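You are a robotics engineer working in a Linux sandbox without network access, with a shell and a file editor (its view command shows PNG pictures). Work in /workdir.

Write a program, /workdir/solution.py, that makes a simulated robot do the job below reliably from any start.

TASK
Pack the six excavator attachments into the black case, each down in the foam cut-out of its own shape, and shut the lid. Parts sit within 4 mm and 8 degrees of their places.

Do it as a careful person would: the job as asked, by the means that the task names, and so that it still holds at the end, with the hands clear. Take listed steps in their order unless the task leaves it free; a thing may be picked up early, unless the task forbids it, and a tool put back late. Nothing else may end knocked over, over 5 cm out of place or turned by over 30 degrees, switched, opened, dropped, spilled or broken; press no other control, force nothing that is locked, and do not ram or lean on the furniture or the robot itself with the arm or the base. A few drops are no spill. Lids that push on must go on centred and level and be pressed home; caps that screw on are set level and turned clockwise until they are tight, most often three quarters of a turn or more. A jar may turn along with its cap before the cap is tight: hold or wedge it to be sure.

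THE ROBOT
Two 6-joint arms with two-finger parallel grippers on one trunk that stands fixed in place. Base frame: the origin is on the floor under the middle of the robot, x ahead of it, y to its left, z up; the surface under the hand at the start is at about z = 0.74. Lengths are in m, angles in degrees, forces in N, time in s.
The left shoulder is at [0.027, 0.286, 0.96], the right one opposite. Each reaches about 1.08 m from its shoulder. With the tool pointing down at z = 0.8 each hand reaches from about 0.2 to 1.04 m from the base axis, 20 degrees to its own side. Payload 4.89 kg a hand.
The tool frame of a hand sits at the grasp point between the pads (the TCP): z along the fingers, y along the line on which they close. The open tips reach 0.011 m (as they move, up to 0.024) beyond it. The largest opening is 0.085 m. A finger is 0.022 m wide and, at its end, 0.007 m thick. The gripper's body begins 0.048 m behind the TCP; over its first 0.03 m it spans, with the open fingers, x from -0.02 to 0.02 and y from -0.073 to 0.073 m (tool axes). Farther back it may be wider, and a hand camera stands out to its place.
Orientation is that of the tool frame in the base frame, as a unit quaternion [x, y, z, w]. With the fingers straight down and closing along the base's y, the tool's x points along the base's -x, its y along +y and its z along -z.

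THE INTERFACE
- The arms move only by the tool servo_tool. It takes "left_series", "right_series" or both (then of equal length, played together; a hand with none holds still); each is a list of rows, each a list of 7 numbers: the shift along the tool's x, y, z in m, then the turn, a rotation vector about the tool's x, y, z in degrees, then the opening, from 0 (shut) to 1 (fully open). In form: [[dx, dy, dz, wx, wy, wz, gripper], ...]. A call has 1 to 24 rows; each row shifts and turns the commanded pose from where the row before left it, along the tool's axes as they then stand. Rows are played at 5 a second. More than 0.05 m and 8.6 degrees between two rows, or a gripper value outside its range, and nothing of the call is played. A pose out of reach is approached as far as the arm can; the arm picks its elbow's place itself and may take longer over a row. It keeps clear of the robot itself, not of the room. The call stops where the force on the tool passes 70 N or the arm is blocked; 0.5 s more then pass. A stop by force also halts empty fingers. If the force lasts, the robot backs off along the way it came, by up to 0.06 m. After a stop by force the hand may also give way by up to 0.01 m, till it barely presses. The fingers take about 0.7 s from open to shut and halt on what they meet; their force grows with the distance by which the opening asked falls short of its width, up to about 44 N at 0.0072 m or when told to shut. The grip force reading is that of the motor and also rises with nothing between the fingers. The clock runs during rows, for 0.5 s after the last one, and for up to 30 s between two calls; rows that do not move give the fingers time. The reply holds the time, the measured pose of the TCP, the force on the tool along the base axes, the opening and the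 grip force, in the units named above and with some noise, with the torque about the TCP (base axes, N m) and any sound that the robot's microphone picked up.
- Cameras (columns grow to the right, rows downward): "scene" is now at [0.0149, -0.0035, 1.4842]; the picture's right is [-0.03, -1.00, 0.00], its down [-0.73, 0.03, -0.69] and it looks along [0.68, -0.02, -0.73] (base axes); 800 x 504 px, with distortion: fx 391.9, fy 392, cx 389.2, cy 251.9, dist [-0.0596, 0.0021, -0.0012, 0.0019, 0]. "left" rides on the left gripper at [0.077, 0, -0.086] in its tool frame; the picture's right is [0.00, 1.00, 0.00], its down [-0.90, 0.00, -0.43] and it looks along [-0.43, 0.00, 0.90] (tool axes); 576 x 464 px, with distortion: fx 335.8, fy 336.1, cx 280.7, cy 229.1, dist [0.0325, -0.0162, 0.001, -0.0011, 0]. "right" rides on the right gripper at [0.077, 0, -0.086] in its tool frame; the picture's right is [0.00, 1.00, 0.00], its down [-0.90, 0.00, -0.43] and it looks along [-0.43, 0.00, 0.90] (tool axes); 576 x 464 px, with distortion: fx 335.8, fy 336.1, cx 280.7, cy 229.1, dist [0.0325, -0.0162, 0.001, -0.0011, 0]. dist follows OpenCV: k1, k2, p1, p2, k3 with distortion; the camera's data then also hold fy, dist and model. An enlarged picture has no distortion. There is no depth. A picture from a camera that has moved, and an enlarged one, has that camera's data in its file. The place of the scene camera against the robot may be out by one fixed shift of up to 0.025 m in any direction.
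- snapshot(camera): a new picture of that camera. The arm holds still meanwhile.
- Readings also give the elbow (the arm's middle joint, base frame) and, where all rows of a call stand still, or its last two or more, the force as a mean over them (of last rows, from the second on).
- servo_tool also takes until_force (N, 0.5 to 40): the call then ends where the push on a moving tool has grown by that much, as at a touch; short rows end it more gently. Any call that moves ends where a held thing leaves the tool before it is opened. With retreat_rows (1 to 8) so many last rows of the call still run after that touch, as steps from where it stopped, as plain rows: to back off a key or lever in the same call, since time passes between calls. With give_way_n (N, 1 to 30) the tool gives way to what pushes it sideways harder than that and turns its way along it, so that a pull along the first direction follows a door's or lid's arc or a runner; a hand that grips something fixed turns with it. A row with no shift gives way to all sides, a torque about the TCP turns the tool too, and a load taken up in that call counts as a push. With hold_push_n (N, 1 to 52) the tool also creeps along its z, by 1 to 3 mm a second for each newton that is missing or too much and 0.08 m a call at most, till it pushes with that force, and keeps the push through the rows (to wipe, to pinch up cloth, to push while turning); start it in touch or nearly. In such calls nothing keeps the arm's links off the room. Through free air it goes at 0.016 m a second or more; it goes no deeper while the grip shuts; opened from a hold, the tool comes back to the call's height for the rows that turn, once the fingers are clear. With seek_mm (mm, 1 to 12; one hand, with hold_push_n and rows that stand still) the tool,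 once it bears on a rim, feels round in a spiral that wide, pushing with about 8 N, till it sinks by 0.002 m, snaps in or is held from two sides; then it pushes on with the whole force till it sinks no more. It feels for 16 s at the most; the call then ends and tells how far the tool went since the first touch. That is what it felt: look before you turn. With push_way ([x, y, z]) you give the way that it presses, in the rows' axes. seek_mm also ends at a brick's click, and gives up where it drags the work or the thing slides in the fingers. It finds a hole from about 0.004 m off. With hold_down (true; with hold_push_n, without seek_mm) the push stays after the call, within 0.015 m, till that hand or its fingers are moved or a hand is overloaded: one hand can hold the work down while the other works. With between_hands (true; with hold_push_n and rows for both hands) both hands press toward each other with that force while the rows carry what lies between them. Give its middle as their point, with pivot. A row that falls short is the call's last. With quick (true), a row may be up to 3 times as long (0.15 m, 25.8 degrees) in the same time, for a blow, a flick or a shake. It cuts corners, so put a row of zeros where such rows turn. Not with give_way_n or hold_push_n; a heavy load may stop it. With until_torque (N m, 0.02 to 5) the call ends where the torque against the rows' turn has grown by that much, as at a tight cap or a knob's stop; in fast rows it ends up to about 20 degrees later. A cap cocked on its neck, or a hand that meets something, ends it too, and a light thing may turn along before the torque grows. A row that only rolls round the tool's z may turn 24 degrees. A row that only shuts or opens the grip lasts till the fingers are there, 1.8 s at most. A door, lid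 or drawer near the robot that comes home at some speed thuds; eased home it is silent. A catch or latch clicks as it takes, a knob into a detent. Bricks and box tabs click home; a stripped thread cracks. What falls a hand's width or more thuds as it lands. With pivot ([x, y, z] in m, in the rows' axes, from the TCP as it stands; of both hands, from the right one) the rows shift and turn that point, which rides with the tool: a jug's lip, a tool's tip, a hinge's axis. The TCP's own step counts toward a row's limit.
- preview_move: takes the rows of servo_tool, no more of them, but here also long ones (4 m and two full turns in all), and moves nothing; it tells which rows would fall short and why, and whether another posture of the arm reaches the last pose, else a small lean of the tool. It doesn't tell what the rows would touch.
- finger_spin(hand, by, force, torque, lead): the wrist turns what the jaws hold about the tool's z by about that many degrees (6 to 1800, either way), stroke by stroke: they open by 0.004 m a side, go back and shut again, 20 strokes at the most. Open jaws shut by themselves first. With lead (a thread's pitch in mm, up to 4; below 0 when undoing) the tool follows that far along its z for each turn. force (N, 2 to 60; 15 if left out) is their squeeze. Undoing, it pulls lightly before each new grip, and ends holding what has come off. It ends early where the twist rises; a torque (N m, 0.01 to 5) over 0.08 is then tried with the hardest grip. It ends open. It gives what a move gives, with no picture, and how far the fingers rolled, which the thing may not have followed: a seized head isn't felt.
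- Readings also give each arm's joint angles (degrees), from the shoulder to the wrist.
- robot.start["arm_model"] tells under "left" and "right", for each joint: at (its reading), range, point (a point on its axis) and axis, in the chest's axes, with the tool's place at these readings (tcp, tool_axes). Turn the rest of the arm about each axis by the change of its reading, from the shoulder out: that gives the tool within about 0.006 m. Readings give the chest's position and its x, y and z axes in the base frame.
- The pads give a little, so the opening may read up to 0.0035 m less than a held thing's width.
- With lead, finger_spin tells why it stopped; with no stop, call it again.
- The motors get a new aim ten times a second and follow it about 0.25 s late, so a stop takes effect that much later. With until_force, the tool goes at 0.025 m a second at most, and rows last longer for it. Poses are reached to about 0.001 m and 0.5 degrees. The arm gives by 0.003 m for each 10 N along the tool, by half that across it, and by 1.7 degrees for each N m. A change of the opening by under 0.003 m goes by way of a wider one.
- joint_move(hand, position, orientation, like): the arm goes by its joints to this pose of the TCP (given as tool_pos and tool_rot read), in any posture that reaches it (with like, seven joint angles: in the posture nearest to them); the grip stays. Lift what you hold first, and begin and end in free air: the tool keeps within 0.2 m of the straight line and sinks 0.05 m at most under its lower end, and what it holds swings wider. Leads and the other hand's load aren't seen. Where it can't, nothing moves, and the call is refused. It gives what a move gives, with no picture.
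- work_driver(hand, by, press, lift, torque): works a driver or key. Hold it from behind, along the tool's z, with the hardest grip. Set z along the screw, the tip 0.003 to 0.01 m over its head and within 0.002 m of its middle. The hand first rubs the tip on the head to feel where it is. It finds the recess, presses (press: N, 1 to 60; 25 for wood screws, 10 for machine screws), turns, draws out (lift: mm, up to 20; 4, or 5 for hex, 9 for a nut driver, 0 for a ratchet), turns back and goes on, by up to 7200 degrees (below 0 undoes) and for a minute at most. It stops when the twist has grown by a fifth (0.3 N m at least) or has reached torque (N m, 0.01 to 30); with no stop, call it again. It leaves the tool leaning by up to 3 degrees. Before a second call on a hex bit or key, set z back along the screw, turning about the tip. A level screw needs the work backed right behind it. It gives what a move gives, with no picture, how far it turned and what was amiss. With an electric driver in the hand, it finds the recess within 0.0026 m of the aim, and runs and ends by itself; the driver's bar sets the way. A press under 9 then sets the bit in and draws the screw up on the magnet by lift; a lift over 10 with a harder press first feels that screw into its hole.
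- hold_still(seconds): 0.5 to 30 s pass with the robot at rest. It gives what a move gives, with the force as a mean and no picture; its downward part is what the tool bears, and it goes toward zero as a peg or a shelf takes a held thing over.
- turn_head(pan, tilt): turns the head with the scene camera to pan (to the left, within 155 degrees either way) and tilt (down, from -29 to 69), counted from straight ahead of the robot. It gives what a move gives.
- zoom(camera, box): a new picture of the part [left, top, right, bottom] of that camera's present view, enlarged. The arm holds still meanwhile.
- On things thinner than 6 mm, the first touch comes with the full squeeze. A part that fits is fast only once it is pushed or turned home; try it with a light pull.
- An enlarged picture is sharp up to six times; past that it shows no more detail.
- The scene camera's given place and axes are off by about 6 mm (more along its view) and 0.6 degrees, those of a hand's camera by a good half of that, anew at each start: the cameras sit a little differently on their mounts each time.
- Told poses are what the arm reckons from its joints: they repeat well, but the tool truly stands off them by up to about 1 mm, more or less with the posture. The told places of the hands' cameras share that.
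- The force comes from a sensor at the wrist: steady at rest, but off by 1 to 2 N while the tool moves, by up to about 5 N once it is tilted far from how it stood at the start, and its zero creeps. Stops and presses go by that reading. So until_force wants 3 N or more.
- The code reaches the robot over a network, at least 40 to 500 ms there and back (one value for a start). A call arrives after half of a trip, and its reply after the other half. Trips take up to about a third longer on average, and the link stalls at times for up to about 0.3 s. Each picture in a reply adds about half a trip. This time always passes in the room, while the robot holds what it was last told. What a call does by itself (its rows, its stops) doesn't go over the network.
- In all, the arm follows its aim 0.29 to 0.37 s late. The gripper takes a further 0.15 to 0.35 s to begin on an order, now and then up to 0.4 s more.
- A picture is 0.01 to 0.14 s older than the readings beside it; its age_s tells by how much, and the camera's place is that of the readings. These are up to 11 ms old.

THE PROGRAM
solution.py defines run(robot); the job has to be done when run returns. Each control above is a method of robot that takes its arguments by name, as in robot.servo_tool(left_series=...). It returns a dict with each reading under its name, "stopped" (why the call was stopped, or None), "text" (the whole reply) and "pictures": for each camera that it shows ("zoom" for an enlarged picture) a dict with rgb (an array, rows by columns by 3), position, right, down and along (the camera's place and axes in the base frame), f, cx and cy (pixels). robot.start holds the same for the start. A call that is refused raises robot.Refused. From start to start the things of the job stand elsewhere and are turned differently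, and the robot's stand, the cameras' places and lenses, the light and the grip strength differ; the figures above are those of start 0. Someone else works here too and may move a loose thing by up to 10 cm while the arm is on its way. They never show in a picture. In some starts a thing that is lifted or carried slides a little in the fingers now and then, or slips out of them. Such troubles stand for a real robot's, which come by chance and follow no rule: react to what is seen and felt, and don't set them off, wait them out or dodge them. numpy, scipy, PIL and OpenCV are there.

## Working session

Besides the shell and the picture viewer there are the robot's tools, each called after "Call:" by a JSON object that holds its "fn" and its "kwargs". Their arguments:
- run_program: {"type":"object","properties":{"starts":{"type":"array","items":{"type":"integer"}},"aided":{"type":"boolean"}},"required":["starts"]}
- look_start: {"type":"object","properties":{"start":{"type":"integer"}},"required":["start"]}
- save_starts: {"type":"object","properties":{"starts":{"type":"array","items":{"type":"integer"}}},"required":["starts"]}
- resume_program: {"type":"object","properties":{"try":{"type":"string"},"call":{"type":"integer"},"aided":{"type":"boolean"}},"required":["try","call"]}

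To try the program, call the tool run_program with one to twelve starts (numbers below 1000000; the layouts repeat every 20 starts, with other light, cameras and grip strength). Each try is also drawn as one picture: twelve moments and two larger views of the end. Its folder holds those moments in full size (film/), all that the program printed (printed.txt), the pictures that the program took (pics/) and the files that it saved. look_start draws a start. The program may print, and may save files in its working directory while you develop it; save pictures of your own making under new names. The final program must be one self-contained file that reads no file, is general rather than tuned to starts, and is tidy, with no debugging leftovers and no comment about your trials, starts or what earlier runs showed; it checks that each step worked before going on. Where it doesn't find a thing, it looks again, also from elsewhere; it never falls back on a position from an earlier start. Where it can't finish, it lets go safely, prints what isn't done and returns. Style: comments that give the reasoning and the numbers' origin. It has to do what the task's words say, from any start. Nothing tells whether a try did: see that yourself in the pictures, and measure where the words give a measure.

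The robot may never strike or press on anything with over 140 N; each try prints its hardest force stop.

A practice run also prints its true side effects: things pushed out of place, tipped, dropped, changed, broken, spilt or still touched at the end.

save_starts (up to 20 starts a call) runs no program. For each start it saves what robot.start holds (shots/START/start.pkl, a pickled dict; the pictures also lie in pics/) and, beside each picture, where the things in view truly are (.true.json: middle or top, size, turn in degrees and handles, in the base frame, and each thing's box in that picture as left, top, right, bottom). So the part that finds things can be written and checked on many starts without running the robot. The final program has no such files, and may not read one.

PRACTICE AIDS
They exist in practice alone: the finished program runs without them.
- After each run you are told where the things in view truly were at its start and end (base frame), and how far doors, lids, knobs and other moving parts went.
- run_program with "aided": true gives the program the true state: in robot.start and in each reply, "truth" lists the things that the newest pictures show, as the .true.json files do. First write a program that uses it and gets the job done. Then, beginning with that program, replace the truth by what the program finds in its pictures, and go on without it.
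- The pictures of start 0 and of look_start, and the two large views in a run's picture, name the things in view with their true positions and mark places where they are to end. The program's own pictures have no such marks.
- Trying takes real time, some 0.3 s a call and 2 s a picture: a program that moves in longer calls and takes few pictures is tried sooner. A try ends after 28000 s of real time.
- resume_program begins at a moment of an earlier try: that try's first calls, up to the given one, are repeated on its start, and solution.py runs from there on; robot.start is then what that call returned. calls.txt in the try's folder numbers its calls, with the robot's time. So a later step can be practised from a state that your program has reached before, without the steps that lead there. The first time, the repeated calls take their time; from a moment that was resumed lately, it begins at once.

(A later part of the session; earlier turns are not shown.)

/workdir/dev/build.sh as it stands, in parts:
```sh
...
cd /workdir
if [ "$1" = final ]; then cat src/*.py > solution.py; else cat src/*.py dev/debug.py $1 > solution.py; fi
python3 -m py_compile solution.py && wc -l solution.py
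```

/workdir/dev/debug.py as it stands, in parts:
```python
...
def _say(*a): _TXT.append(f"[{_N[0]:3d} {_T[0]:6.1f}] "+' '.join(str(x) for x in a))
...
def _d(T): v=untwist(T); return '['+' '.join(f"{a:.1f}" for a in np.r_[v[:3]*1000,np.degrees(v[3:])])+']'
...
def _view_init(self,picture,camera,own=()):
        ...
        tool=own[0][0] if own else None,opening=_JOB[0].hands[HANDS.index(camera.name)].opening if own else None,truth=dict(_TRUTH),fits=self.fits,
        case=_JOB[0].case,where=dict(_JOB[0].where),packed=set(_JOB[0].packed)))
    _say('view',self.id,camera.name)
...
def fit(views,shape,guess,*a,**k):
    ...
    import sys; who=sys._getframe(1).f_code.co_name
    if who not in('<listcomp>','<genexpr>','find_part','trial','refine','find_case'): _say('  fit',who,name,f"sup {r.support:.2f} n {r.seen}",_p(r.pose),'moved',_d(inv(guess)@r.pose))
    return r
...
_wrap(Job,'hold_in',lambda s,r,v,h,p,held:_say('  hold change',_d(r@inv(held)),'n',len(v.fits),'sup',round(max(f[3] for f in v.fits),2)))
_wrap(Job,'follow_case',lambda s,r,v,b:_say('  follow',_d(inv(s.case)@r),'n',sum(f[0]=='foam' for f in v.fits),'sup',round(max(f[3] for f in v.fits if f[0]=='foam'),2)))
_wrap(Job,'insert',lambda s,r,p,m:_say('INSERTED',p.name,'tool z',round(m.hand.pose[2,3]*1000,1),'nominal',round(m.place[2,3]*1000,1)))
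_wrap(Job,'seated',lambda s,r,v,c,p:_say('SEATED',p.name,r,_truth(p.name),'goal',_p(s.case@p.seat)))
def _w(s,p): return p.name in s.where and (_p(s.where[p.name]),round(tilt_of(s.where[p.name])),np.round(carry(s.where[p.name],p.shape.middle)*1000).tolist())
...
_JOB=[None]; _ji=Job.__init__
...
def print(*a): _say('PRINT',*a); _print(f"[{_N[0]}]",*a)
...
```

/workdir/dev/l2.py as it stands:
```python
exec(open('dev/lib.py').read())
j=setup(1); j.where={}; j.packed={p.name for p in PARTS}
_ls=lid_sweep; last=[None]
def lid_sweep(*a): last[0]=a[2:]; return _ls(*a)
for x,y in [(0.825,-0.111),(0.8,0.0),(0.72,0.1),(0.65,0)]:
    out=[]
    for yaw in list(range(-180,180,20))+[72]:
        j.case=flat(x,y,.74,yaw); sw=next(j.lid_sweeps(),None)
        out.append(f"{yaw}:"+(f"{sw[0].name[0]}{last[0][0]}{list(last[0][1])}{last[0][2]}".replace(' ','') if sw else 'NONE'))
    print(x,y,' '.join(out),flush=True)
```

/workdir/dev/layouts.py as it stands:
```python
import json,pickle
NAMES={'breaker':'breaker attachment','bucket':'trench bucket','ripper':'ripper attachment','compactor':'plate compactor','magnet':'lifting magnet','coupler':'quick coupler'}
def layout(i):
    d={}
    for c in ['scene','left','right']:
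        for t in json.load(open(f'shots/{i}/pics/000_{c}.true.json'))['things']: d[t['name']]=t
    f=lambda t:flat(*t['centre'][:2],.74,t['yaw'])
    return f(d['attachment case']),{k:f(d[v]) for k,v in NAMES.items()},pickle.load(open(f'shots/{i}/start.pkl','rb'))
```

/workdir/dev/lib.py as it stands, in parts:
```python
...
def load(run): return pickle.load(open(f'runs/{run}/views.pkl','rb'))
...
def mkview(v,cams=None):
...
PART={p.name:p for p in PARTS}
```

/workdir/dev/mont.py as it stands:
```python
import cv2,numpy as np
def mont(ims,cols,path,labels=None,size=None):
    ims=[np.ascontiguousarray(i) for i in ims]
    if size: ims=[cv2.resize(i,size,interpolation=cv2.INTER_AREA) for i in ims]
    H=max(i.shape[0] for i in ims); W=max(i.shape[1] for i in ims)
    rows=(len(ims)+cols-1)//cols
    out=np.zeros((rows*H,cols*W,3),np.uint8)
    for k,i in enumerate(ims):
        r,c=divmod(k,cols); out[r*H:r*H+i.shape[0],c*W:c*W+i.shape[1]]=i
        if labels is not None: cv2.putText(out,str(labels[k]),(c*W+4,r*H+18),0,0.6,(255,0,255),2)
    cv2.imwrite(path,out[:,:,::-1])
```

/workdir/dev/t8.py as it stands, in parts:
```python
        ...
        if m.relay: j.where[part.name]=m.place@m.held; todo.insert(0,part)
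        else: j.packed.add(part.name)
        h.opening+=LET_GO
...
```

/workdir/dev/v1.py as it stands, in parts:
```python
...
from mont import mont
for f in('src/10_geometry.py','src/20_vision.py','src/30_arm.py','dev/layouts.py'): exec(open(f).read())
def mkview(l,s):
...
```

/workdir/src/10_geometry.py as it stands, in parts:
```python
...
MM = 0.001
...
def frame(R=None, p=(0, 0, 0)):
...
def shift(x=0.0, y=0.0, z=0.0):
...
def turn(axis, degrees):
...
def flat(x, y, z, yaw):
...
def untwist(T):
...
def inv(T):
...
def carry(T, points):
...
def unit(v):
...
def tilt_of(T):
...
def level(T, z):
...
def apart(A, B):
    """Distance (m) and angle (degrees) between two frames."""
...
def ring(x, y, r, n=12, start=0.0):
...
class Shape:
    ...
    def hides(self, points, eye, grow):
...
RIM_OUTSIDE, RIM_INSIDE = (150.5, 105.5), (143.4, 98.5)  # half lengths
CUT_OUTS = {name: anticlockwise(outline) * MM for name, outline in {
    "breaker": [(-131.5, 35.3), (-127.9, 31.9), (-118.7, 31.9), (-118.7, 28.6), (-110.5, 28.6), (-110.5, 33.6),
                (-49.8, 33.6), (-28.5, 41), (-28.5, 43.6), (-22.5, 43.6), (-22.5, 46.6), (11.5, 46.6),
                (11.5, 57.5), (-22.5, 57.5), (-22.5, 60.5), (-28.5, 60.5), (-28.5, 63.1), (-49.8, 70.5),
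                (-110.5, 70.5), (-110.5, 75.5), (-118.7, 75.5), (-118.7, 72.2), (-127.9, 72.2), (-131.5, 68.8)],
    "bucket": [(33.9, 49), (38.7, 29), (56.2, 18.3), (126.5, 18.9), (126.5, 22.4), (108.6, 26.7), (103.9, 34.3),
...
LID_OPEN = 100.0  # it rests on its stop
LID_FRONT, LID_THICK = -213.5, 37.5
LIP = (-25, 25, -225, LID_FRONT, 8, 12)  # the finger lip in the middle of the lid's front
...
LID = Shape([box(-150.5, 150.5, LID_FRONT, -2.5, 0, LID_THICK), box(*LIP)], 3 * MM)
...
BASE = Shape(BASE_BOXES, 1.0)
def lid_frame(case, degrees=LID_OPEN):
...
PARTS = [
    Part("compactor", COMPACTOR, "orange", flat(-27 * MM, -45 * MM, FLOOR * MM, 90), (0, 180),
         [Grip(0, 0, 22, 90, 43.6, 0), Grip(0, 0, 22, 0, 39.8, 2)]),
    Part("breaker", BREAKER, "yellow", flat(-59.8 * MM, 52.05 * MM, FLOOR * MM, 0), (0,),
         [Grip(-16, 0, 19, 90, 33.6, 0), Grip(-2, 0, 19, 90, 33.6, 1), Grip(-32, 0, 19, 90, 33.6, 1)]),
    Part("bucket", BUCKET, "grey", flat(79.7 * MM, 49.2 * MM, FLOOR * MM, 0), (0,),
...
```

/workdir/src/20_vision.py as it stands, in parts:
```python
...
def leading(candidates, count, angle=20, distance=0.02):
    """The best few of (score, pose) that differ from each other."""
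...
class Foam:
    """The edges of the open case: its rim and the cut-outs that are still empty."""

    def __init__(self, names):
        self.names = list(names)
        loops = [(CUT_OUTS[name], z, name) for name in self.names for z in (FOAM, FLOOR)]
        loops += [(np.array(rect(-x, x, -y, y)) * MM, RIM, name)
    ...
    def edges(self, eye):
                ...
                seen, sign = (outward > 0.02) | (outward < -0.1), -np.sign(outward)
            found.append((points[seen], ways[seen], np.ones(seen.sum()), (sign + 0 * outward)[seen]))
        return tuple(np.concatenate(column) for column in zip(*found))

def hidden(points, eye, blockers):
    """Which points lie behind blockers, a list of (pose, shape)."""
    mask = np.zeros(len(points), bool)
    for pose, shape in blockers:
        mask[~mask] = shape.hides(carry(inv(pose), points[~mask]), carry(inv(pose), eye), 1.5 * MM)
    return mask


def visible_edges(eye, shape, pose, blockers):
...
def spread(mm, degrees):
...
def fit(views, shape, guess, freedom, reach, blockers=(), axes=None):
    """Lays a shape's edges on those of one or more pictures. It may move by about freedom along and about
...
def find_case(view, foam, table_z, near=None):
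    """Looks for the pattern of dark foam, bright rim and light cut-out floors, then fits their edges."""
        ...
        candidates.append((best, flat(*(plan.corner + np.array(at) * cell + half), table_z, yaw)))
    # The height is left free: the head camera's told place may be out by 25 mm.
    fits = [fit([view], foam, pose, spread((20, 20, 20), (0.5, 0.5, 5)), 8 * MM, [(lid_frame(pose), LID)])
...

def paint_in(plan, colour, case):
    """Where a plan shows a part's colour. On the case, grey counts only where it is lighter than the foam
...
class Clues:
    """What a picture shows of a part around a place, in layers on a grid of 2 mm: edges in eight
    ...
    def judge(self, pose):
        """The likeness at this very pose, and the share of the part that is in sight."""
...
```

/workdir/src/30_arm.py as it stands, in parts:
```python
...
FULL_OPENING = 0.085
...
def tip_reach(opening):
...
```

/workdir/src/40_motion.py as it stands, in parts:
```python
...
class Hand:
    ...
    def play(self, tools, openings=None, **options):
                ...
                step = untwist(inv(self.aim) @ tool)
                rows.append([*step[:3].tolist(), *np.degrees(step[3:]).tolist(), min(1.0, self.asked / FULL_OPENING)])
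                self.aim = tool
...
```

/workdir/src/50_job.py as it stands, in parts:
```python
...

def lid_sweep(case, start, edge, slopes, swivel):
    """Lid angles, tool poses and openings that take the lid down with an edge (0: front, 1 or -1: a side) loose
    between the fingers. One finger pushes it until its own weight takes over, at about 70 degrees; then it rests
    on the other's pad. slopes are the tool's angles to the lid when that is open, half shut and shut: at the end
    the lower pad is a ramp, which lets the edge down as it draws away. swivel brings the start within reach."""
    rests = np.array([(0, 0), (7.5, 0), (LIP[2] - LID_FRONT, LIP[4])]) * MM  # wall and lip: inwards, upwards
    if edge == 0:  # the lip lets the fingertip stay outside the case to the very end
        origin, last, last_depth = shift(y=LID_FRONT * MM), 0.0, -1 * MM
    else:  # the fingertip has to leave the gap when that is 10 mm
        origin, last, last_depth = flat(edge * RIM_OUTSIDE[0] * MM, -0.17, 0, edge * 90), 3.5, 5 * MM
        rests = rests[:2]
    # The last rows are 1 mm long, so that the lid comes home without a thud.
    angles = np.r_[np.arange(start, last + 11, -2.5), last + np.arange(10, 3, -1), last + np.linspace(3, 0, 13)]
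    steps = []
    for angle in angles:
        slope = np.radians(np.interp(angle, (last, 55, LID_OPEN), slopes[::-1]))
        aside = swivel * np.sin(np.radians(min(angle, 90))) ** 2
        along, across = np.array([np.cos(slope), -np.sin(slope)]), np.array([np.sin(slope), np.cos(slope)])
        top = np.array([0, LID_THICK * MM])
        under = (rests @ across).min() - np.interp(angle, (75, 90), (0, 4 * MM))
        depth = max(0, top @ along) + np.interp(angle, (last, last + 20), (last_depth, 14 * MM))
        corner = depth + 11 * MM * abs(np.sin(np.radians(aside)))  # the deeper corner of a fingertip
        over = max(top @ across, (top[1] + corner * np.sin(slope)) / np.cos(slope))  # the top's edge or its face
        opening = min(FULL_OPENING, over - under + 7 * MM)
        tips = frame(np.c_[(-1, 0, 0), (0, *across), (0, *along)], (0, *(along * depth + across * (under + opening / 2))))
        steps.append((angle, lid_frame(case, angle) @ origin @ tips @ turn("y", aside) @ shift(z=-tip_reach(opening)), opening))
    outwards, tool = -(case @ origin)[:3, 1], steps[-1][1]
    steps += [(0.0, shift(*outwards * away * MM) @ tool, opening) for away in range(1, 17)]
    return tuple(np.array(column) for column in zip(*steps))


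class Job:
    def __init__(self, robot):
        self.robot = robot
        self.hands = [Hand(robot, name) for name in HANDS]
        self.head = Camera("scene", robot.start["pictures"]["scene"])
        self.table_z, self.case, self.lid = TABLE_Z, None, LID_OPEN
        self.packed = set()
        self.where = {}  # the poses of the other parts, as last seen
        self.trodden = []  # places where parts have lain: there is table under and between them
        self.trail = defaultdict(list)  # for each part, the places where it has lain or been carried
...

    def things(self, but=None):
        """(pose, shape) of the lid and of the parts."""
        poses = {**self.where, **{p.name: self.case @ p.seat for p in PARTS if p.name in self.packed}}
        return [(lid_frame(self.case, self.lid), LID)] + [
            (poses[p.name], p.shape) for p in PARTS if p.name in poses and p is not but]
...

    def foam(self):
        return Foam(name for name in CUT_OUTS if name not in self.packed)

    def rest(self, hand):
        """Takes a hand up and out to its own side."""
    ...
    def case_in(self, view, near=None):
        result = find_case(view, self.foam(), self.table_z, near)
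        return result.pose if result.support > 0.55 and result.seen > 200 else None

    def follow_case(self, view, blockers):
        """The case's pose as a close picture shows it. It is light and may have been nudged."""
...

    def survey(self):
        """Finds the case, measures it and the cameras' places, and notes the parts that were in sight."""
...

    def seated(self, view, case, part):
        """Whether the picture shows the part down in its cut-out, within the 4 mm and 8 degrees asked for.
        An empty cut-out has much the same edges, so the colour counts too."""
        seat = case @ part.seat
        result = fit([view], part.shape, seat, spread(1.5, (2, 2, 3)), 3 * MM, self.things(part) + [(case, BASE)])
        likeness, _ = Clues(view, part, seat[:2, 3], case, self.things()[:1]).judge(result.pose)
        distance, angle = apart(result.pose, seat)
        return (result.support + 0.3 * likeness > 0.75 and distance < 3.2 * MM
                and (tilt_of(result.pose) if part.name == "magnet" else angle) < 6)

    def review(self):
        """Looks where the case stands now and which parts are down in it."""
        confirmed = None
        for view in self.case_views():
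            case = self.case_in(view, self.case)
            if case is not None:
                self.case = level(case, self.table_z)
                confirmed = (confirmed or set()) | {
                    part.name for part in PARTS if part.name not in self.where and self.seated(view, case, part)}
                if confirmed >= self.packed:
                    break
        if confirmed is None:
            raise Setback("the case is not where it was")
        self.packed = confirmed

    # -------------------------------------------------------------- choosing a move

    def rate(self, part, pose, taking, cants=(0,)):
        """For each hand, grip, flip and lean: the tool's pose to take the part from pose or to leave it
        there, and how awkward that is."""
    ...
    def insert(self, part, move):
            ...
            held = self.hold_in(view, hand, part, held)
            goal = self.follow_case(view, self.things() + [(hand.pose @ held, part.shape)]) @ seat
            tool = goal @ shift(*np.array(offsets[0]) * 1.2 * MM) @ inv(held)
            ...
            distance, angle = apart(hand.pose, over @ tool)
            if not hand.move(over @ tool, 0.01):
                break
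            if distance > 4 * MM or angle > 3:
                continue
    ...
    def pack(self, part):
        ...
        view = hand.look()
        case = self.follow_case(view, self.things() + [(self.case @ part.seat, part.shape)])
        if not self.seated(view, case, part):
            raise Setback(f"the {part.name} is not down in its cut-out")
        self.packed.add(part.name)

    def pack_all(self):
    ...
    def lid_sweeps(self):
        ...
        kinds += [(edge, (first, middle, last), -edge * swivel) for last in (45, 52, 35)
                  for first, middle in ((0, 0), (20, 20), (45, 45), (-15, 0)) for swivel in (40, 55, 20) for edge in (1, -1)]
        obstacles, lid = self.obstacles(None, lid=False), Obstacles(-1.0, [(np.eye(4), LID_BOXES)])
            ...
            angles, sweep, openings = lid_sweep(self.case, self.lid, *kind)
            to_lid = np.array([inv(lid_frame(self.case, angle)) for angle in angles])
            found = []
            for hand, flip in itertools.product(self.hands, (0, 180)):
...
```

```bash
cd /workdir && python3 - <<'EOF'
p='src/20_vision.py'; s=open(p).read()
s=s.replace('''    """The edges of the open case: its rim and the cut-outs that are still empty."""

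    def __init__(self, names):
        self.names = list(names)
''','''    """The edges of the open case: its rim, the empty cut-outs, and the parts in the others. packed
    gives their poses in the case; without them a case that is nearly full has too little to go by."""

    def __init__(self, packed):
        self.names = [name for name in CUT_OUTS if name not in packed]
        self.parts = [(packed[part.name], part.shape) for part in PARTS if part.name in packed]
''')
s=s.replace('''            found.append((points[seen], ways[seen], np.ones(seen.sum()), (sign + 0 * outward)[seen]))
        return''','''            seen &= ~hidden(points, eye, self.parts)
            found.append((points[seen], ways[seen], np.ones(seen.sum()), (sign + 0 * outward)[seen]))
        for pose, shape in self.parts:  # they have play, so they count for less
            others = [(np.eye(4), BASE)] + [other for other in self.parts if other[1] is not shape]
            points, ways, weights, signs = (column[::3] for column in visible_edges(eye, shape, pose, others))
            found.append((carry(pose, points), ways @ pose[:3, :3].T, 0.7 * weights, signs))
        return''')
s=s.replace('''    for pose, shape in blockers:
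        mask[~mask] = shape.hides(carry(inv(pose), points[~mask]), carry(inv(pose), eye), 1.5 * MM)
    return mask
''','''    sight = unit(points - eye)
    for pose, shape in blockers:
        near = ~mask & (np.linalg.norm(np.cross(sight, carry(pose, shape.middle) - eye), axis=1) < shape.radius + 3 * MM)
        if near.any():
            mask[near] = shape.hides(carry(inv(pose), points[near]), carry(inv(pose), eye), 1.5 * MM)
    return mask
''')
open(p,'w').write(s)

p='src/50_job.py'; s=open(p).read()
s=s.replace('''        self.packed = set()
        self.where = {}  # the poses of the other parts, as last seen
''','''        self.packed = {}  # the poses, in the case, of the parts that are down in it
        self.where = {}  # the poses of the other parts, as last seen
''')
s=s.replace('''    def things(self, but=None):
        """(pose, shape) of the lid and of the parts."""
        poses = {**self.where, **{p.name: self.case @ p.seat for p in PARTS if p.name in self.packed}}
''','''    def things(self, but=None, packed=True):
        """(pose, shape) of the lid and of the parts."""
        poses = {**self.where, **{name: self.case @ pose for name, pose in self.packed.items() if packed}}
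''')
s=s.replace('''    def foam(self):
        return Foam(name for name in CUT_OUTS if name not in self.packed)

''','')
s=s.replace('self.foam()','Foam(self.packed)')
a=s.index('    def follow_case('); b=s.index('    def survey(')
s=s[:a]+'''    def follow_case(self, view, guess, blockers=()):
        """The case's pose as a close picture shows it. It is light and may have been nudged."""
        result = fit([view], Foam(self.packed), guess, spread((1.5, 1.5, 0.5), (0.1, 0.1, 0.5)), 3 * MM,
                     [*self.things(packed=False), *blockers])
        if result.support < 0.55 or apart(result.pose, guess)[0] > 4 * MM:
            raise Setback("the case is not where it was")
        if apart(result.pose, self.case)[0] > 2 * MM:  # less may be the arm's own error
            self.case = level(result.pose, self.table_z)
        return result.pose

'''+s[b:]
a=s.index('    def seated('); b=s.index('    # -------------------------------------------------------------- choosing a move')
s=s[:a]+'''    def seated(self, view, case, part):
        """The part's pose in the case if the picture shows it down in its cut-out, within the 4 mm and 8 degrees
        asked for; else None. An empty cut-out has much the same edges, so the colour counts too."""
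        seat, blockers = case @ part.seat, self.things(part) + [(case, BASE)]
        result = fit([view], part.shape, seat, spread(1.5, (2, 2, 3)), 3 * MM, blockers)
        likeness, _ = Clues(view, part, seat[:2, 3], case, self.things()[:1]).judge(result.pose)
        distance, angle = apart(result.pose, seat)
        if (result.support + 0.3 * likeness > 0.75 and distance < 3.2 * MM
                and (tilt_of(result.pose) if part.name == "magnet" else angle) < 6):
            return inv(case) @ fit([view], part.shape, seat, spread((1, 1, 0.1), (0.1, 0.1, 2)), 2.5 * MM, blockers).pose
        return None

    def review(self):
        """Looks where the case stands now and which parts are down in it."""
        confirmed, seen = {}, False
        for view in self.case_views():
            case = self.case_in(view, self.case)
            if case is not None:
                with suppress(Setback):
                    case, seen = self.follow_case(view, level(case, self.table_z)), True
                    poses = {part.name: self.seated(view, case, part) for part in PARTS if part.name not in self.where}
                    confirmed.update({name: pose for name, pose in poses.items() if pose is not None})
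            if seen and confirmed.keys() >= self.packed.keys():
                break
        if not seen:
            raise Setback("the case is not where it was")
        self.packed = confirmed

'''+s[b:]
s=s.replace('''self.follow_case(view, self.things() + [(hand.pose @ held, part.shape)]) @ seat''','''self.follow_case(view, self.case, [(hand.pose @ held, part.shape)]) @ seat''')
s=s.replace('''            if not hand.move(over @ tool, 0.01):
                break
''','''            if not hand.move(over @ tool, 0.01, until_force=5):
                break
''')
s=s.replace('''        case = self.follow_case(view, self.things() + [(self.case @ part.seat, part.shape)])
        if not self.seated(view, case, part):
            raise Setback(f"the {part.name} is not down in its cut-out")
        self.packed.add(part.name)
''','''        pose = self.seated(view, self.follow_case(view, self.case, [(self.case @ part.seat, part.shape)]), part)
        if pose is None:
            raise Setback(f"the {part.name} is not down in its cut-out")
        self.packed[part.name] = pose
''')
open(p,'w').write(s)
import re
for p in ['dev/t8.py','dev/t4.py']:
    s=open(p).read().replace('j.packed.add(part.name)','j.packed[part.name]=part.seat'); open(p,'w').write(s)
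s=open('dev/l2.py').read().replace('{p.name for p in PARTS}','{p.name:p.seat for p in PARTS}'); open('dev/l2.py','w').write(s)
s=open('dev/debug.py').read()
s=s.replace("packed=set(_JOB[0].packed)","packed=dict(_JOB[0].packed)")
s=s.replace("lambda s,r,v,b:_say('  follow'","lambda s,r,v,*b:_say('  follow'")
s=s.replace("_say('SEATED',p.name,r,","_say('SEATED',p.name,r is not None and _d(inv(p.seat)@r),")
s=s.replace("'refine','find_case')","'refine','find_case','follow_case')")
open('dev/debug.py','w').write(s)
EOF
cat > tmp/v.py <<'EOF'
exec(open('dev/lib.py').read())
# replay: how well does the fit with landmarks do on stored pictures of (nearly) full cases
for run,ids in (('010_start0',(39,40)),('010_start1',(57,58,59,60,61,62))):
    d=load(run); c0=d['views'][ids[0]]['case']
    for i in ids:
        v=d['views'][i]; view=mkview(v); packed={n:PART[n].seat for n in v['packed']}
        held=[(f[2],PART[f[0]].shape) for f in v['fits'] if f[0] in PART and f[0] not in packed][:1]
        t=time.time(); out=[]
        for dx,dy in ((0,0),(2.5,0),(0,-2.5),(8,0),(0,7),(0,-7)):
            r=fit([view],Foam(packed),c0@shift(dx*MM,dy*MM),spread((1.5,1.5,.5),(.1,.1,.5)),3*MM,[(lid_frame(c0),LID)]+held)
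            out.append(f"{r.support:.2f}/{r.seen} {np.round(untwist(inv(c0)@r.pose)[:3]*1000,1)}")
        t=(time.time()-t)/6; t1=time.time()
        r=find_case(view,Foam(packed),.74,c0)
        print(run,i,' '.join(out),f"{t:.2f}s | find {r.support:.2f}/{r.seen}",np.round(untwist(inv(c0)@r.pose)[:3]*1000,1),f"{time.time()-t1:.1f}s")
EOF
python3 tmp/v.py
```

```text
010_start0 39 0.76/502 [ 0.8 -0.1  0.4] 0.77/501 [ 0.9 -0.1  0.4] 0.74/502 [ 0.9 -0.2  0.1] 0.42/470 [ 7.7 -0.2 -0. ] 0.48/495 [0.9 6.7 0. ] 0.38/518 [ 0.8 -6.4  0. ] 0.12s | find 0.66/570 [1.  0.  0.7] 0.9s
010_start0 40 0.73/432 [ 1.1  0.1 -0.3] 0.73/433 [ 1.1  0.1 -0.3] 0.74/435 [ 1.1  0.1 -0.4] 0.41/479 [ 8.4  0.  -0.6] 0.47/398 [1.  7.1 0.1] 0.32/458 [ 1.  -6.2 -0.1] 0.16s | find 0.66/497 [1.1 0.4 0.4] 1.0s
010_start1 57 0.76/463 [-0.2 -0.3 -0. ] 0.75/463 [-0.2 -0.3 -0. ] 0.75/463 [-0.2 -0.3 -0. ] 0.28/425 [ 9.9 -0.1 -0.5] 0.52/417 [ 0.5  5.4 -1.8] 0.50/431 [ 0.2 -6.8 -0.4] 0.11s | find 0.41/717 [-3.3  3.9  0.3] 0.7s
010_start1 58 0.75/389 [-0.2 -0.2  0.2] 0.75/390 [-0.1 -0.2  0.2] 0.75/389 [-0.2 -0.2  0.2] 0.27/343 [ 9.9 -0.  -0. ] 0.47/327 [0.  7.7 0.3] 0.48/373 [ 0.2 -6.8  0. ] 0.15s | find 0.49/598 [-0.3 -0.1  0.1] 0.9s
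010_start1 59 0.75/566 [-0.1 -0.4  0.1] 0.74/566 [-0.1 -0.4  0.1] 0.75/566 [-0.2 -0.4  0.1] 0.39/554 [ 5.1 -0.4 -0.7] 0.47/594 [ 0.4  4.9 -1.9] 0.48/629 [ 0.3 -6.9 -0.3] 0.14s | find 0.54/777 [-1.1 -0.6 -0.5] 0.7s
010_start1 60 0.63/1277 [-0.4 -0.   0. ] 0.63/1278 [-0.4 -0.   0. ] 0.63/1277 [-0.4 -0.  -0. ] 0.38/1275 [ 6.1 -0.   0. ] 0.49/1099 [-0.3  6.9 -0.1] 0.42/1299 [-0.4 -7.   0.1] 0.12s | find 0.49/1430 [-2.4  2.3  1.5] 0.8s
010_start1 61 0.79/1209 [-0.   0.2  0.3] 0.78/1209 [-0.   0.2  0.3] 0.78/1211 [-0.   0.2  0.3] 0.49/1241 [6.9 0.2 0.3] 0.48/1250 [-0.1  7.2  0.2] 0.43/1204 [-0.1 -4.6  0.2] 0.18s | find 0.70/1375 [-0.1  0.2  0.3] 0.9s
010_start1 62 0.82/1246 [-0.1 -0.3  0.3] 0.82/1246 [-0.1 -0.3  0.3] 0.82/1246 [-0.1 -0.3  0.3] 0.50/1297 [ 6.8 -0.2  0.2] 0.56/1153 [-0.1  6.7  0.3] 0.50/1328 [-0.1 -7.   0.3] 0.11s | find 0.70/1496 [-0.1 -0.2  0.4] 0.7s
```

```bash
cd /workdir && python3 - <<'EOF'
p='src/20_vision.py'; s=open(p).read()
old=s[s.index("    # The height is left free: the head camera's"):s.index("def paint_in(")]
s=s.replace(old,'''
    def best_fit(poses, reach):
        # The height is left free: the head camera's told place may be out by 25 mm.
        fits = [fit([view], foam, pose, spread(20, (0.5, 0.5, 5)), reach, [(lid_frame(pose), LID)]) for pose in poses]
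        return max(fits, key=lambda f: f.support * min(f.seen, 400))
    best = best_fit([pose for _, pose in leading(candidates, 3)], 8 * MM)
    if best.support < 0.7:  # the rim's two edges lie 7 mm apart and can be taken for each other
        starts = [best.pose, level(best.pose, table_z)]
        best = best_fit([pose @ shift(*way) for pose in starts for way in [(0, 0), *ring(0, 0, 5.5 * MM, 6)]], 3 * MM)
    return best


''')
open(p,'w').write(s)
p='src/50_job.py'; s=open(p).read()
s=s.replace("if result.support < 0.55 or apart(result.pose, guess)[0] > 4 * MM:","if result.support < 0.58 or apart(result.pose, guess)[0] > 4 * MM:")
open(p,'w').write(s)
EOF
cat > tmp/v.py <<'EOF'
exec(open('dev/lib.py').read())
for run,ids in (('010_start0',(39,40)),('010_start1',(57,58,59,60,61,62))):
    d=load(run); c0=d['views'][ids[0]]['case']
    for i in ids:
        v=d['views'][i]; view=mkview(v); packed={n:PART[n].seat for n in v['packed']}; t1=time.time(); out=[]
        for g in (flat(0,0,0,0),flat(.07,-.06,0,21),flat(-.05,.08,0,-18)):
            r=find_case(view,Foam(packed),.74,c0@g); out.append(f"{r.support:.2f}/{r.seen} {np.round(untwist(inv(c0)@r.pose)[:3]*1000,1)}")
        print(run,i,out,f"{(time.time()-t1)/3:.1f}s")
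EOF
python3 tmp/v.py; grep -h "follow" runs/010_start{1,16,19}/trace.txt | awk '{print $NF}' | sort -n | head -20 | tr '\n' ' '
```

```text
010_start0 39 ['0.66/570 [1.  0.  0.7]', '0.66/570 [1.  0.  0.7]', '0.66/570 [1.  0.  0.7]'] 3.1s
010_start0 40 ['0.67/495 [1.1 0.4 0.4]', '0.66/496 [1.1 0.4 0.4]', '0.66/495 [1.1 0.4 0.4]'] 3.0s
010_start1 57 ['0.48/645 [-1.2 -0.3 -0.4]', '0.47/691 [-0.9 -0.4 -0.8]', '0.47/690 [-0.5 -0.2 -0.3]'] 2.6s
010_start1 58 ['0.49/598 [-0.3 -0.1  0.1]', '0.33/649 [ 3.1 47.6 -4.2]', '0.49/598 [-0.3 -0.1  0.1]'] 2.5s
010_start1 59 ['0.54/777 [-1.1 -0.6 -0.5]', '0.54/777 [-1.1 -0.6 -0.5]', '0.54/727 [-1.  -0.8 -0.6]'] 2.5s
010_start1 60 ['0.59/1349 [-0.  -0.1 -0.8]', '0.57/1441 [-0.4 -0.   0. ]', '0.58/1438 [-0.4  0.  -0. ]'] 2.3s
010_start1 61 ['0.70/1375 [-0.1  0.2  0.3]', '0.70/1375 [-0.1  0.2  0.3]', '0.70/1375 [-0.1  0.2  0.3]'] 2.6s
010_start1 62 ['0.70/1496 [-0.1 -0.2  0.4]', '0.70/1496 [-0.1 -0.2  0.4]', '0.70/1447 [-0.1 -0.2  0.4]'] 0.8s
0.67 0.7 0.7 0.71 0.71 0.72 0.72 0.72 0.72 0.73 0.74 0.74 0.75 0.76 0.76 0.77 0.77 0.77 0.77 0.77 
```

```bash
cd /workdir && sed -n 255,266p runs/010_start1/calls.txt | cut -c1-120; cat > dev/replay.py <<'EOF'
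import sys,pickle
run,a,b,n=sys.argv[1],int(sys.argv[2]),int(sys.argv[3]),int(sys.argv[4])
d=pickle.load(open(f'runs/{run}/views.pkl','rb'))
calls=[l[2] for l in d['log'] if a<=l[1]<=b]
key=[k for k in calls[0] if k.endswith('_series')][0]; rows=[r for c in calls for r in c[key]]
open('solution.py','w').write(f'''
rows={rows!r}
def run(robot):
    for k in range(0,len(rows),{n}):
        r=robot.servo_tool({key}=rows[k:k+{n}],until_force=20)
        s=robot.snapshot(camera="{key[:-7]}")
        lid=[t.get("now") for t in s["truth"] if "lid" in t["name"]]
        print(k+{n},r["{key[:-7]}_tool_pos"],r["{key[:-7]}_ft_force"],r["{key[:-7]}_opening"],lid,[l for l in r["text"].split("\\n") if "heard" in l])
''')
EOF
python3 dev/replay.py 010_start1 261 262 4
```

```text
255 600.2 s servo_tool
256 602.7 s servo_tool
257 604.0 s servo_tool
258 605.4 s servo_tool
259 608.4 s servo_tool
260 616.7 s servo_tool
261 623.5 s servo_tool
262 629.1 s servo_tool
263 631.4 s servo_tool
264 633.0 s servo_tool
265 634.8 s servo_tool
266 640.6 s servo_tool
```

Call:
{"fn": "resume_program", "kwargs": {"try": "010_start1", "call": 260, "aided": true}}

```text
start 1: the program crashed; ended at 617 s after 0 calls; force stops 0; side effects: kit case lid is still touched; picture: runs/011_start1/film.png
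truly, at the start (base frame, m): attachment case middle [0.825, -0.111, 0.756], turned 72.0 degrees; breaker attachment middle [0.843, 0.172, 0.756], turned -138.0 degrees; trench bucket middle [0.795, -0.383, 0.757], turned 121.0 degrees; ripper attachment middle [0.633, -0.405, 0.756], turned 12.0 degrees; plate compactor middle [0.916, -0.471, 0.763], turned -34.0 degrees; lifting magnet middle [0.615, 0.056, 0.762], turned -145.0 degrees; quick coupler middle [0.688, 0.159, 0.756], turned 82.0 degrees; attachment case lid middle [0.677, -0.064, 0.874], turned to 100.0 degrees (shut 0.0, open 100.0)
truly, at the end (base frame, m): attachment case middle [0.825, -0.111, 0.756], turned 72.0 degrees; breaker attachment middle [0.758, -0.152, 0.768], turned 73.0 degrees; ripper attachment middle [0.834, -0.214, 0.768], turned 162.0 degrees; lifting magnet middle [0.891, -0.089, 0.774], turned -161.0 degrees; quick coupler middle [0.904, -0.016, 0.768], turned 162.0 degrees; attachment case lid middle [0.785, -0.098, 0.863], turned to 39.1 degrees (shut 0.0, open 100.0); relief valve middle [0.62, 0.556, 0.767], turned -90.0 degrees; pressure gauge middle [0.62, 0.602, 0.766], turned -90.0 degrees; blue elbow middle [0.615, 0.514, 0.766], turned -90.0 degrees; red elbow middle [0.615, 0.646, 0.766], turned -90.0 degrees; fitting block middle [0.62, 0.58, 0.751], turned -90.0 degrees
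truly, parts that move: attachment case lid turns from 0 (shut) to 100 (open) degrees: 100 at the start, 39.1 to 100 on the way, 39.1 at the end; way bar (green end pushed in: it drives in; red: o slides from -5 (shut) to 5 (open) mm: 5 at the start, 5 to 5 on the way, 5 at the end; electric cross screwdriver shaft turns from 0 (shut) to 360 (open) degrees: 0 at the start, 0 to 0 on the way, 0 at the end
522, -0.0005833929816321248, 0.0003810151557636088, -0.0005642164224021006, 0.15324086132223308, 0.17677577746475714, np.float64(0.7668042107565171)], [-0.00013249215553190474, -0.0005832276663687574, 0.0003812139913407231, -0.0004939302499592692, 0.1547509074189187, 0.17677598886808002, np.float64(0.7654309327032356)], [1.8398076850889566e-06, -0.0007071067811865728, -0.0007071043877021621, 0.0, 0.0, 0.0, np.float64(0.7654309327032356)], [1.8398076849779343e-06, -0.0007071067811865728, -0.0007071043877021621, 0.0, 0.0, 0.0, np.float64(0.7654309327032356)], [1.839807685199979e-06, -0.0007071067811865728, -0.0007071043877021621, 0.0, 0.0, 0.0, np.float64(0.7654309327032356)], [1.8398076849779343e-06, -0.0007071067811864618, -0.0007071043877021621, 0.0, 0.0, 0.0, np.float64(0.7654309327032356)], [1.8398076850889566e-06, -0.0007071067811865728, -0.0007071043877022731, 0.0, 0.0, 0.0, np.float64(0.7654309327032356)], [1.8398076849779343e-06, -0.0007071067811865728, -0.0007071043877021621, 0.0, 0.0, 0.0, np.float64(0.7654309327032356)], [1.8398076850889566e-06, -0.0007071067811865728, -0.0007071043877021621, 0.0, 0.0, 0.0, np.float64(0.7654309327032356)], [1.8398076849779343e-06, -0.0007071067811865728, -0.0007071043877021621, 0.0, 0.0, 0.0, np.float64(0.7654309327032356)], [1.8398076850889566e-06, -0.0007071067811864618, -0.0007071043877022731, 0.0, 0.0, 0.0, np.float64(0.7654309327032356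)], [1.8398076850889566e-06, -0.0007071067811865728, -0.0007071043877021621, 0.0, 0.0, 0.0, np.float64(0.7654309327032356)], [1.839807685199979e-06, -0.0007071067811865728, -0.0007071043877021621, 0.0, 0.0, 0.0, np.float64(0.7654309327032356)], [1.8398076849779343e-06, -0.0007071067811865728, -0.0007071043877021621, 0.0, 0.0, 0.0, np.float64(0.7654309327032356)], [1.8398076850889566e-06, -0.0007071067811865728, -0.0007071043877021621, 0.0, 0.0, 0.0, np.float64(0.7654309327032356)], [1.8398076849779343e-06, -0.0007071067811864618, -0.0007071043877022731, 0.0, 0.0, 0.0, np.float64(0.7654309327032356)], [1.8398076850889566e-06, -0.0007071067811865728, -0.0007071043877021621, 0.0, 0.0, 0.0, np.float64(0.7654309327032356)], [1.8398076849779343e-06, -0.0007071067811865728, -0.0007071043877021621, 0.0, 0.0, 0.0, np.float64(0.7654309327032356)], [0.0, 0.0, 0.0, 0.0, 0.0, 0.0, np.float64(0.7654309327032356)]]
                                                                                                                                             ^^
NameError: name 'np' is not defined
```

```bash
cd /workdir && sed -i 's/rows=\[r for c in calls for r in c\[key\]\]/rows=[[round(float(x),7) for x in r] for c in calls for r in c[key]]/' dev/replay.py && python3 dev/replay.py 010_start1 261 262 4 && sed -i 's/min(1.0, self.asked \/ FULL_OPENING)\]/min(1.0, float(self.asked) \/ FULL_OPENING)]/' src/40_motion.py && grep -n "float(self.asked" src/40_motion.py
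```

```text
139:                rows.append([*step[:3].tolist(), *np.degrees(step[3:]).tolist(), min(1.0, float(self.asked) / FULL_OPENING)])
```

Call:
{"fn": "resume_program", "kwargs": {"try": "010_start1", "call": 260, "aided": true}}

```text
start 1: the program ran to its end; ended at 648 s after 24 calls; force stops 0; side effects: none; picture: runs/012_start1/film.png
truly, at the start (base frame, m): attachment case middle [0.825, -0.111, 0.756], turned 72.0 degrees; breaker attachment middle [0.843, 0.172, 0.756], turned -138.0 degrees; trench bucket middle [0.795, -0.383, 0.757], turned 121.0 degrees; ripper attachment middle [0.633, -0.405, 0.756], turned 12.0 degrees; plate compactor middle [0.916, -0.471, 0.763], turned -34.0 degrees; lifting magnet middle [0.615, 0.056, 0.762], turned -145.0 degrees; quick coupler middle [0.688, 0.159, 0.756], turned 82.0 degrees; attachment case lid middle [0.677, -0.064, 0.874], turned to 100.0 degrees (shut 0.0, open 100.0)
truly, at the end (base frame, m): attachment case middle [0.825, -0.111, 0.756], turned 73.0 degrees; attachment case lid middle [0.826, -0.111, 0.801], turned to -0.0 degrees (shut 0.0, open 100.0); relief valve middle [0.62, 0.556, 0.767], turned -90.0 degrees; pressure gauge middle [0.62, 0.602, 0.766], turned -90.0 degrees; blue elbow middle [0.615, 0.514, 0.766], turned -90.0 degrees; red elbow middle [0.615, 0.646, 0.766], turned -90.0 degrees; fitting block middle [0.62, 0.58, 0.751], turned -90.0 degrees
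truly, parts that move: attachment case lid turns from 0 (shut) to 100 (open) degrees: 100 at the start, -0 to 100 on the way, -0 at the end
4 [0.8134, -0.2394, 0.8812] [0.9, -3.1, 0.1] 0.0775 [28.5] []
8 [0.8274, -0.2457, 0.8574] [0.3, -0.1, 0.8] 0.0741 [-0.0] ['heard: thud']
12 [0.8338, -0.2551, 0.8395] [-2.9, -4.8, 3.0] 0.0707 [-0.0] []
16 [0.8366, -0.2575, 0.8287] [-1.4, -3.0, 3.1] 0.0683 [-0.0] []
20 [0.838, -0.2587, 0.8214] [0.0, -0.9, 1.6] 0.0673 [-0.0] []
24 [0.8391, -0.2591, 0.8186] [0.2, -1.0, 2.0] 0.0673 [-0.0] []
28 [0.839, -0.2594, 0.8155] [-0.3, -0.5, 1.7] 0.0663 [-0.0] []
32 [0.8388, -0.2616, 0.8141] [0.9, 0.8, 1.8] 0.066 [-0.0] []
36 [0.8374, -0.2659, 0.8139] [0.4, 0.4, 1.3] 0.066 [-0.0] []
40 [0.837, -0.2688, 0.8139] [0.6, 0.9, 1.3] 0.066 [-0.0] []
44 [0.8356, -0.2729, 0.8137] [0.8, 0.4, 0.8] 0.066 [-0.0] []
48 [0.8344, -0.2747, 0.8135] [0.6, 0.1, 1.1] 0.066 [-0.0] []
```

```bash
cd /workdir && ls runs/012_start1/pics | head -30 | tr '\n' ' '; python3 - <<'EOF'
import glob
exec(open('dev/mont.py').read())
fs=sorted(glob.glob('runs/012_start1/pics/*right.png'))[:4]
mont([cv2.imread(f)[...,::-1] for f in fs],2,'tmp/v.png',[f[-14:] for f in fs])
EOF
```

```text
309_right.json 309_right.png 311_right.json 311_right.png 313_right.json 313_right.png 315_right.json 315_right.png 317_right.json 317_right.png 319_right.json 319_right.png 321_right.json 321_right.png 323_right.json 323_right.png 326_right.json 326_right.png 328_right.json 328_right.png 330_right.json 330_right.png 332_right.json 332_right.png 
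```

View /workdir/tmp/v.png

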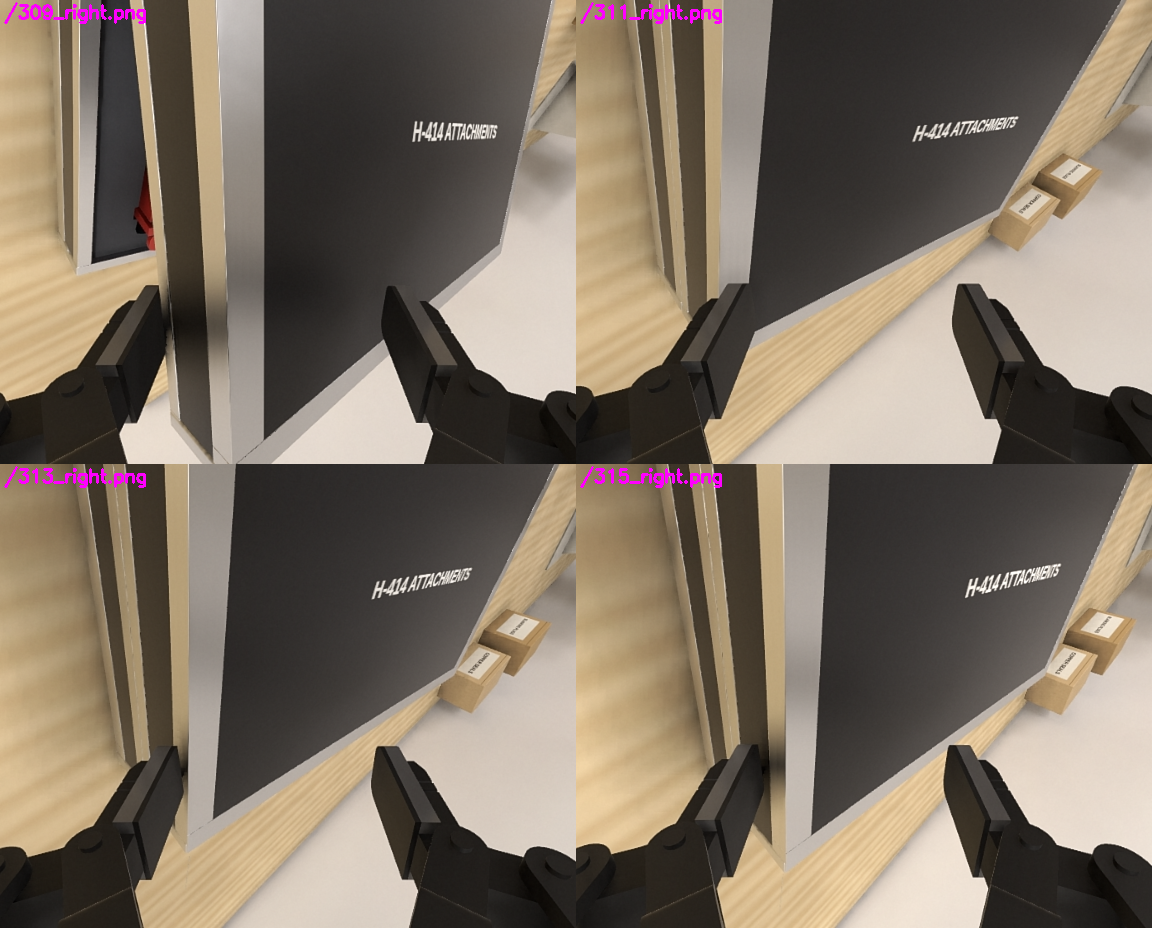

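```bash
cd /workdir && python3 - <<'EOF'
p='src/50_job.py'; s=open(p).read()
a=s.index('def lid_sweep('); b=s.index('class Job:')
s=s[:a]+'''def lid_sweep(case, start, edge, slopes, swivel):
    """Lid angles, tool poses and openings that take the lid down with an edge (0: front, 1 or -1: a side) loose
    between the fingers. One finger pushes it until its own weight takes over, at about 70 degrees; then it rests
    on the other's pad. slopes are the tool's angles to the lid when that is open, half shut and shut: at the end
    the lower pad is a ramp, which lets the edge down as it draws away. swivel brings the start within reach."""
    rests = np.array([(0, 0), (7.5, 0), (LIP[2] - LID_FRONT, LIP[4])]) * MM  # wall and lip: inwards, upwards
    if edge == 0:  # the lip lets the fingertip stay outside the case to the very end
        origin, last, depths = shift(y=LID_FRONT * MM), 0.0, ((0, 15), (-1 * MM, 15 * MM))
    else:  # the fingertip has to leave the gap when that is 9 mm
        origin, last = flat(edge * RIM_OUTSIDE[0] * MM, -0.17, 0, edge * 90), 3.0
        rests, depths = rests[:2], ((3, 6, 18), (5 * MM, 14 * MM, 22 * MM))
    # The last rows are 1 mm long, so that the lid comes home without a thud.
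    angles = np.r_[np.arange(start, last + 11, -2.5), last + np.arange(10, 3, -1), last + np.linspace(3, 0, 13)]
    pads, needs = [], []  # the lower fingertip's frame, and the opening that the lid needs from there
    for angle in angles:
        slope = np.radians(np.interp(angle, (last, 55, LID_OPEN), slopes[::-1]))
        aside = swivel * np.sin(np.radians(min(angle, 90))) ** 2
        along, across = np.array([np.cos(slope), -np.sin(slope)]), np.array([np.sin(slope), np.cos(slope)])
        top = np.array([0, LID_THICK * MM])
        under = (rests @ across).min() - np.interp(angle, (75, 90), (0, 4 * MM))
        depth = max(0, top @ along) + np.interp(angle, *depths)
        corner = depth + 11 * MM * abs(np.sin(np.radians(aside)))  # the deeper corner of a fingertip
        over = max(top @ across, (top[1] + corner * np.sin(slope)) / np.cos(slope))  # the top's edge or its face
        pad = frame(np.c_[(-1, 0, 0), (0, *across), (0, *along)], (0, *(along * depth + across * under)))
        pads.append(lid_frame(case, angle) @ origin @ pad @ turn("y", aside))
        needs.append(over - under + 5 * MM)
    outwards = -(case @ origin)[:3, 1]
    pads += [shift(*outwards * away) @ shift(z=-abs(edge) * min(away, 6 * MM)) @ pads[-1] for away in np.arange(1, 17) * MM]
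    angles = np.r_[angles, np.zeros(16)]
    # The opening changes once at most: small changes go by way of a wider one, which would drop the edge.
    early, late = np.max(needs, where=angles[:len(needs)] >= min(start, 48), initial=0), max(needs)
    openings = np.where((angles > 58) & (late - early > 6 * MM), early, late)
    return angles, np.array([pad @ shift(0, o / 2, -tip_reach(min(o, FULL_OPENING))) for pad, o in zip(pads, openings)]), openings


'''+s[b:]
s=s.replace('''            to_lid = np.array([inv(lid_frame(self.case, angle)) for angle in angles])
''','''            if openings[-1] > FULL_OPENING + 1 * MM:
                continue
            to_lid = np.array([inv(lid_frame(self.case, angle)) for angle in angles])
''')
open(p,'w').write(s)
EOF
cat > tmp/l3.py <<'EOF'
exec(open('dev/lib.py').read())
for kind in [(0,(0,0,55),0),(0,(-35,0,55),25),(0,(0,0,59),0),(0,(0,0,48),0),(1,(0,0,45),-40),(1,(20,20,45),-55),(1,(45,45,45),-40),(1,(45,45,35),-40),(1,(35,35,35),-40),(1,(0,0,52),-40)]:
    a,t,o=lid_sweep(np.eye(4),100,*kind); st=[apart(x,y) for x,y in zip(t,t[1:])]
    print(kind,np.unique(np.round(o*1000)),np.round(np.max(st,0),3))
EOF
python3 tmp/l3.py
```

```text
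(0, (0, 0, 55), 0) [46. 74.] [0.01 2.5 ]
(0, (-35, 0, 55), 25) [46. 74.] [0.01 1.15]
(0, (0, 0, 59), 0) [46. 82.] [0.011 2.5  ]
(0, (0, 0, 48), 0) [46. 63.] [0.01 2.5 ]
(1, (0, 0, 45), -40) [46. 69.] [0.008 3.68 ]
(1, (20, 20, 45), -55) [60. 70.] [0.008 2.984]
(1, (45, 45, 45), -40) [91.] [0.008 2.5  ]
(1, (45, 45, 35), -40) [91.] [0.008 2.5  ]
(1, (35, 35, 35), -40) [75.] [0.008 2.5  ]
(1, (0, 0, 52), -40) [46. 78.] [0.011 3.884]
```

```bash
cd /workdir && python3 - <<'EOF'
p='src/50_job.py'; s=open(p).read()
s=s.replace("-tip_reach(min(o, FULL_OPENING)))","-tip_reach(o))").replace("((0, 0), (20, 20), (45, 45), (-15, 0))","((0, 0), (20, 20), (32, 32), (41, 41), (-15, 0))")
s=s.replace("if openings[-1] > FULL_OPENING + 1 * MM:","if openings[-1] > FULL_OPENING:")
open(p,'w').write(s)
EOF
python3 dev/l2.py
```

```text
0.825 -0.111 -180:r1[0,0,45]-40 -160:r0[0,0,55]0 -140:r0[0,0,55]25 -120:r0[-20,0,55]25 -100:r0[-35,0,55]0 -80:r0[-35,0,55]25 -60:l0[-35,0,55]-25 -40:r0[-35,0,55]0 -20:r0[-20,0,55]-25 0:r0[0,0,55]-25 20:r0[0,0,55]-25 40:r-1[20,20,45]40 60:r-1[20,20,45]40 80:l1[32,32,45]-40 100:l1[32,32,45]-40 120:l1[20,20,45]-40 140:l1[0,0,45]-40 160:l0[-20,0,55]25 72:r-1[32,32,45]40
0.8 0.0 -180:l0[-20,0,55]25 -160:l0[-35,0,55]25 -140:r0[0,0,55]25 -120:r0[-20,0,55]25 -100:r0[-35,0,55]25 -80:l0[-35,0,55]-25 -60:l0[-20,0,55]-25 -40:l0[0,0,55]-25 -20:r0[-35,0,55]-25 0:r0[-20,0,55]-25 20:r0[0,0,55]-25 40:r-1[0,0,45]40 60:r-1[20,20,45]40 80:l1[32,32,45]-40 100:l1[32,32,45]-40 120:l1[20,20,45]-40 140:l1[0,0,45]-40 160:l0[0,0,55]25 72:r-1[32,32,45]40
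0.72 0.1 -180:l0[0,0,55]0 -160:l0[0,0,55]25 -140:r0[0,0,55]25 -120:r0[0,0,55]25 -100:l0[-20,0,55]0 -80:l0[0,0,55]-25 -60:l0[0,0,55]-25 -40:l0[0,0,55]0 -20:l0[0,0,55]0 0:l0[0,0,55]0 20:r0[0,0,55]-25 40:r0[0,0,55]-25 60:l1[20,20,45]-40 80:r-1[32,32,45]40 100:r-1[32,32,45]40 120:l0[0,0,55]0 140:l0[0,0,55]0 160:l0[0,0,55]0 72:l1[20,20,45]-40
0.65 0 -180:r0[0,0,55]0 -160:r0[0,0,55]0 -140:r0[0,0,55]0 -120:r0[0,0,55]0 -100:r0[0,0,55]25 -80:l0[0,0,55]-25 -60:l0[0,0,55]0 -40:l0[0,0,55]0 -20:l0[0,0,55]0 0:l0[0,0,55]0 20:r0[0,0,55]0 40:r0[0,0,55]0 60:r0[0,0,55]0 80:r0[0,0,59]0 100:l0[0,0,59]0 120:l0[0,0,55]0 140:l0[0,0,55]0 160:l0[0,0,55]0 72:r0[0,0,55]0
```

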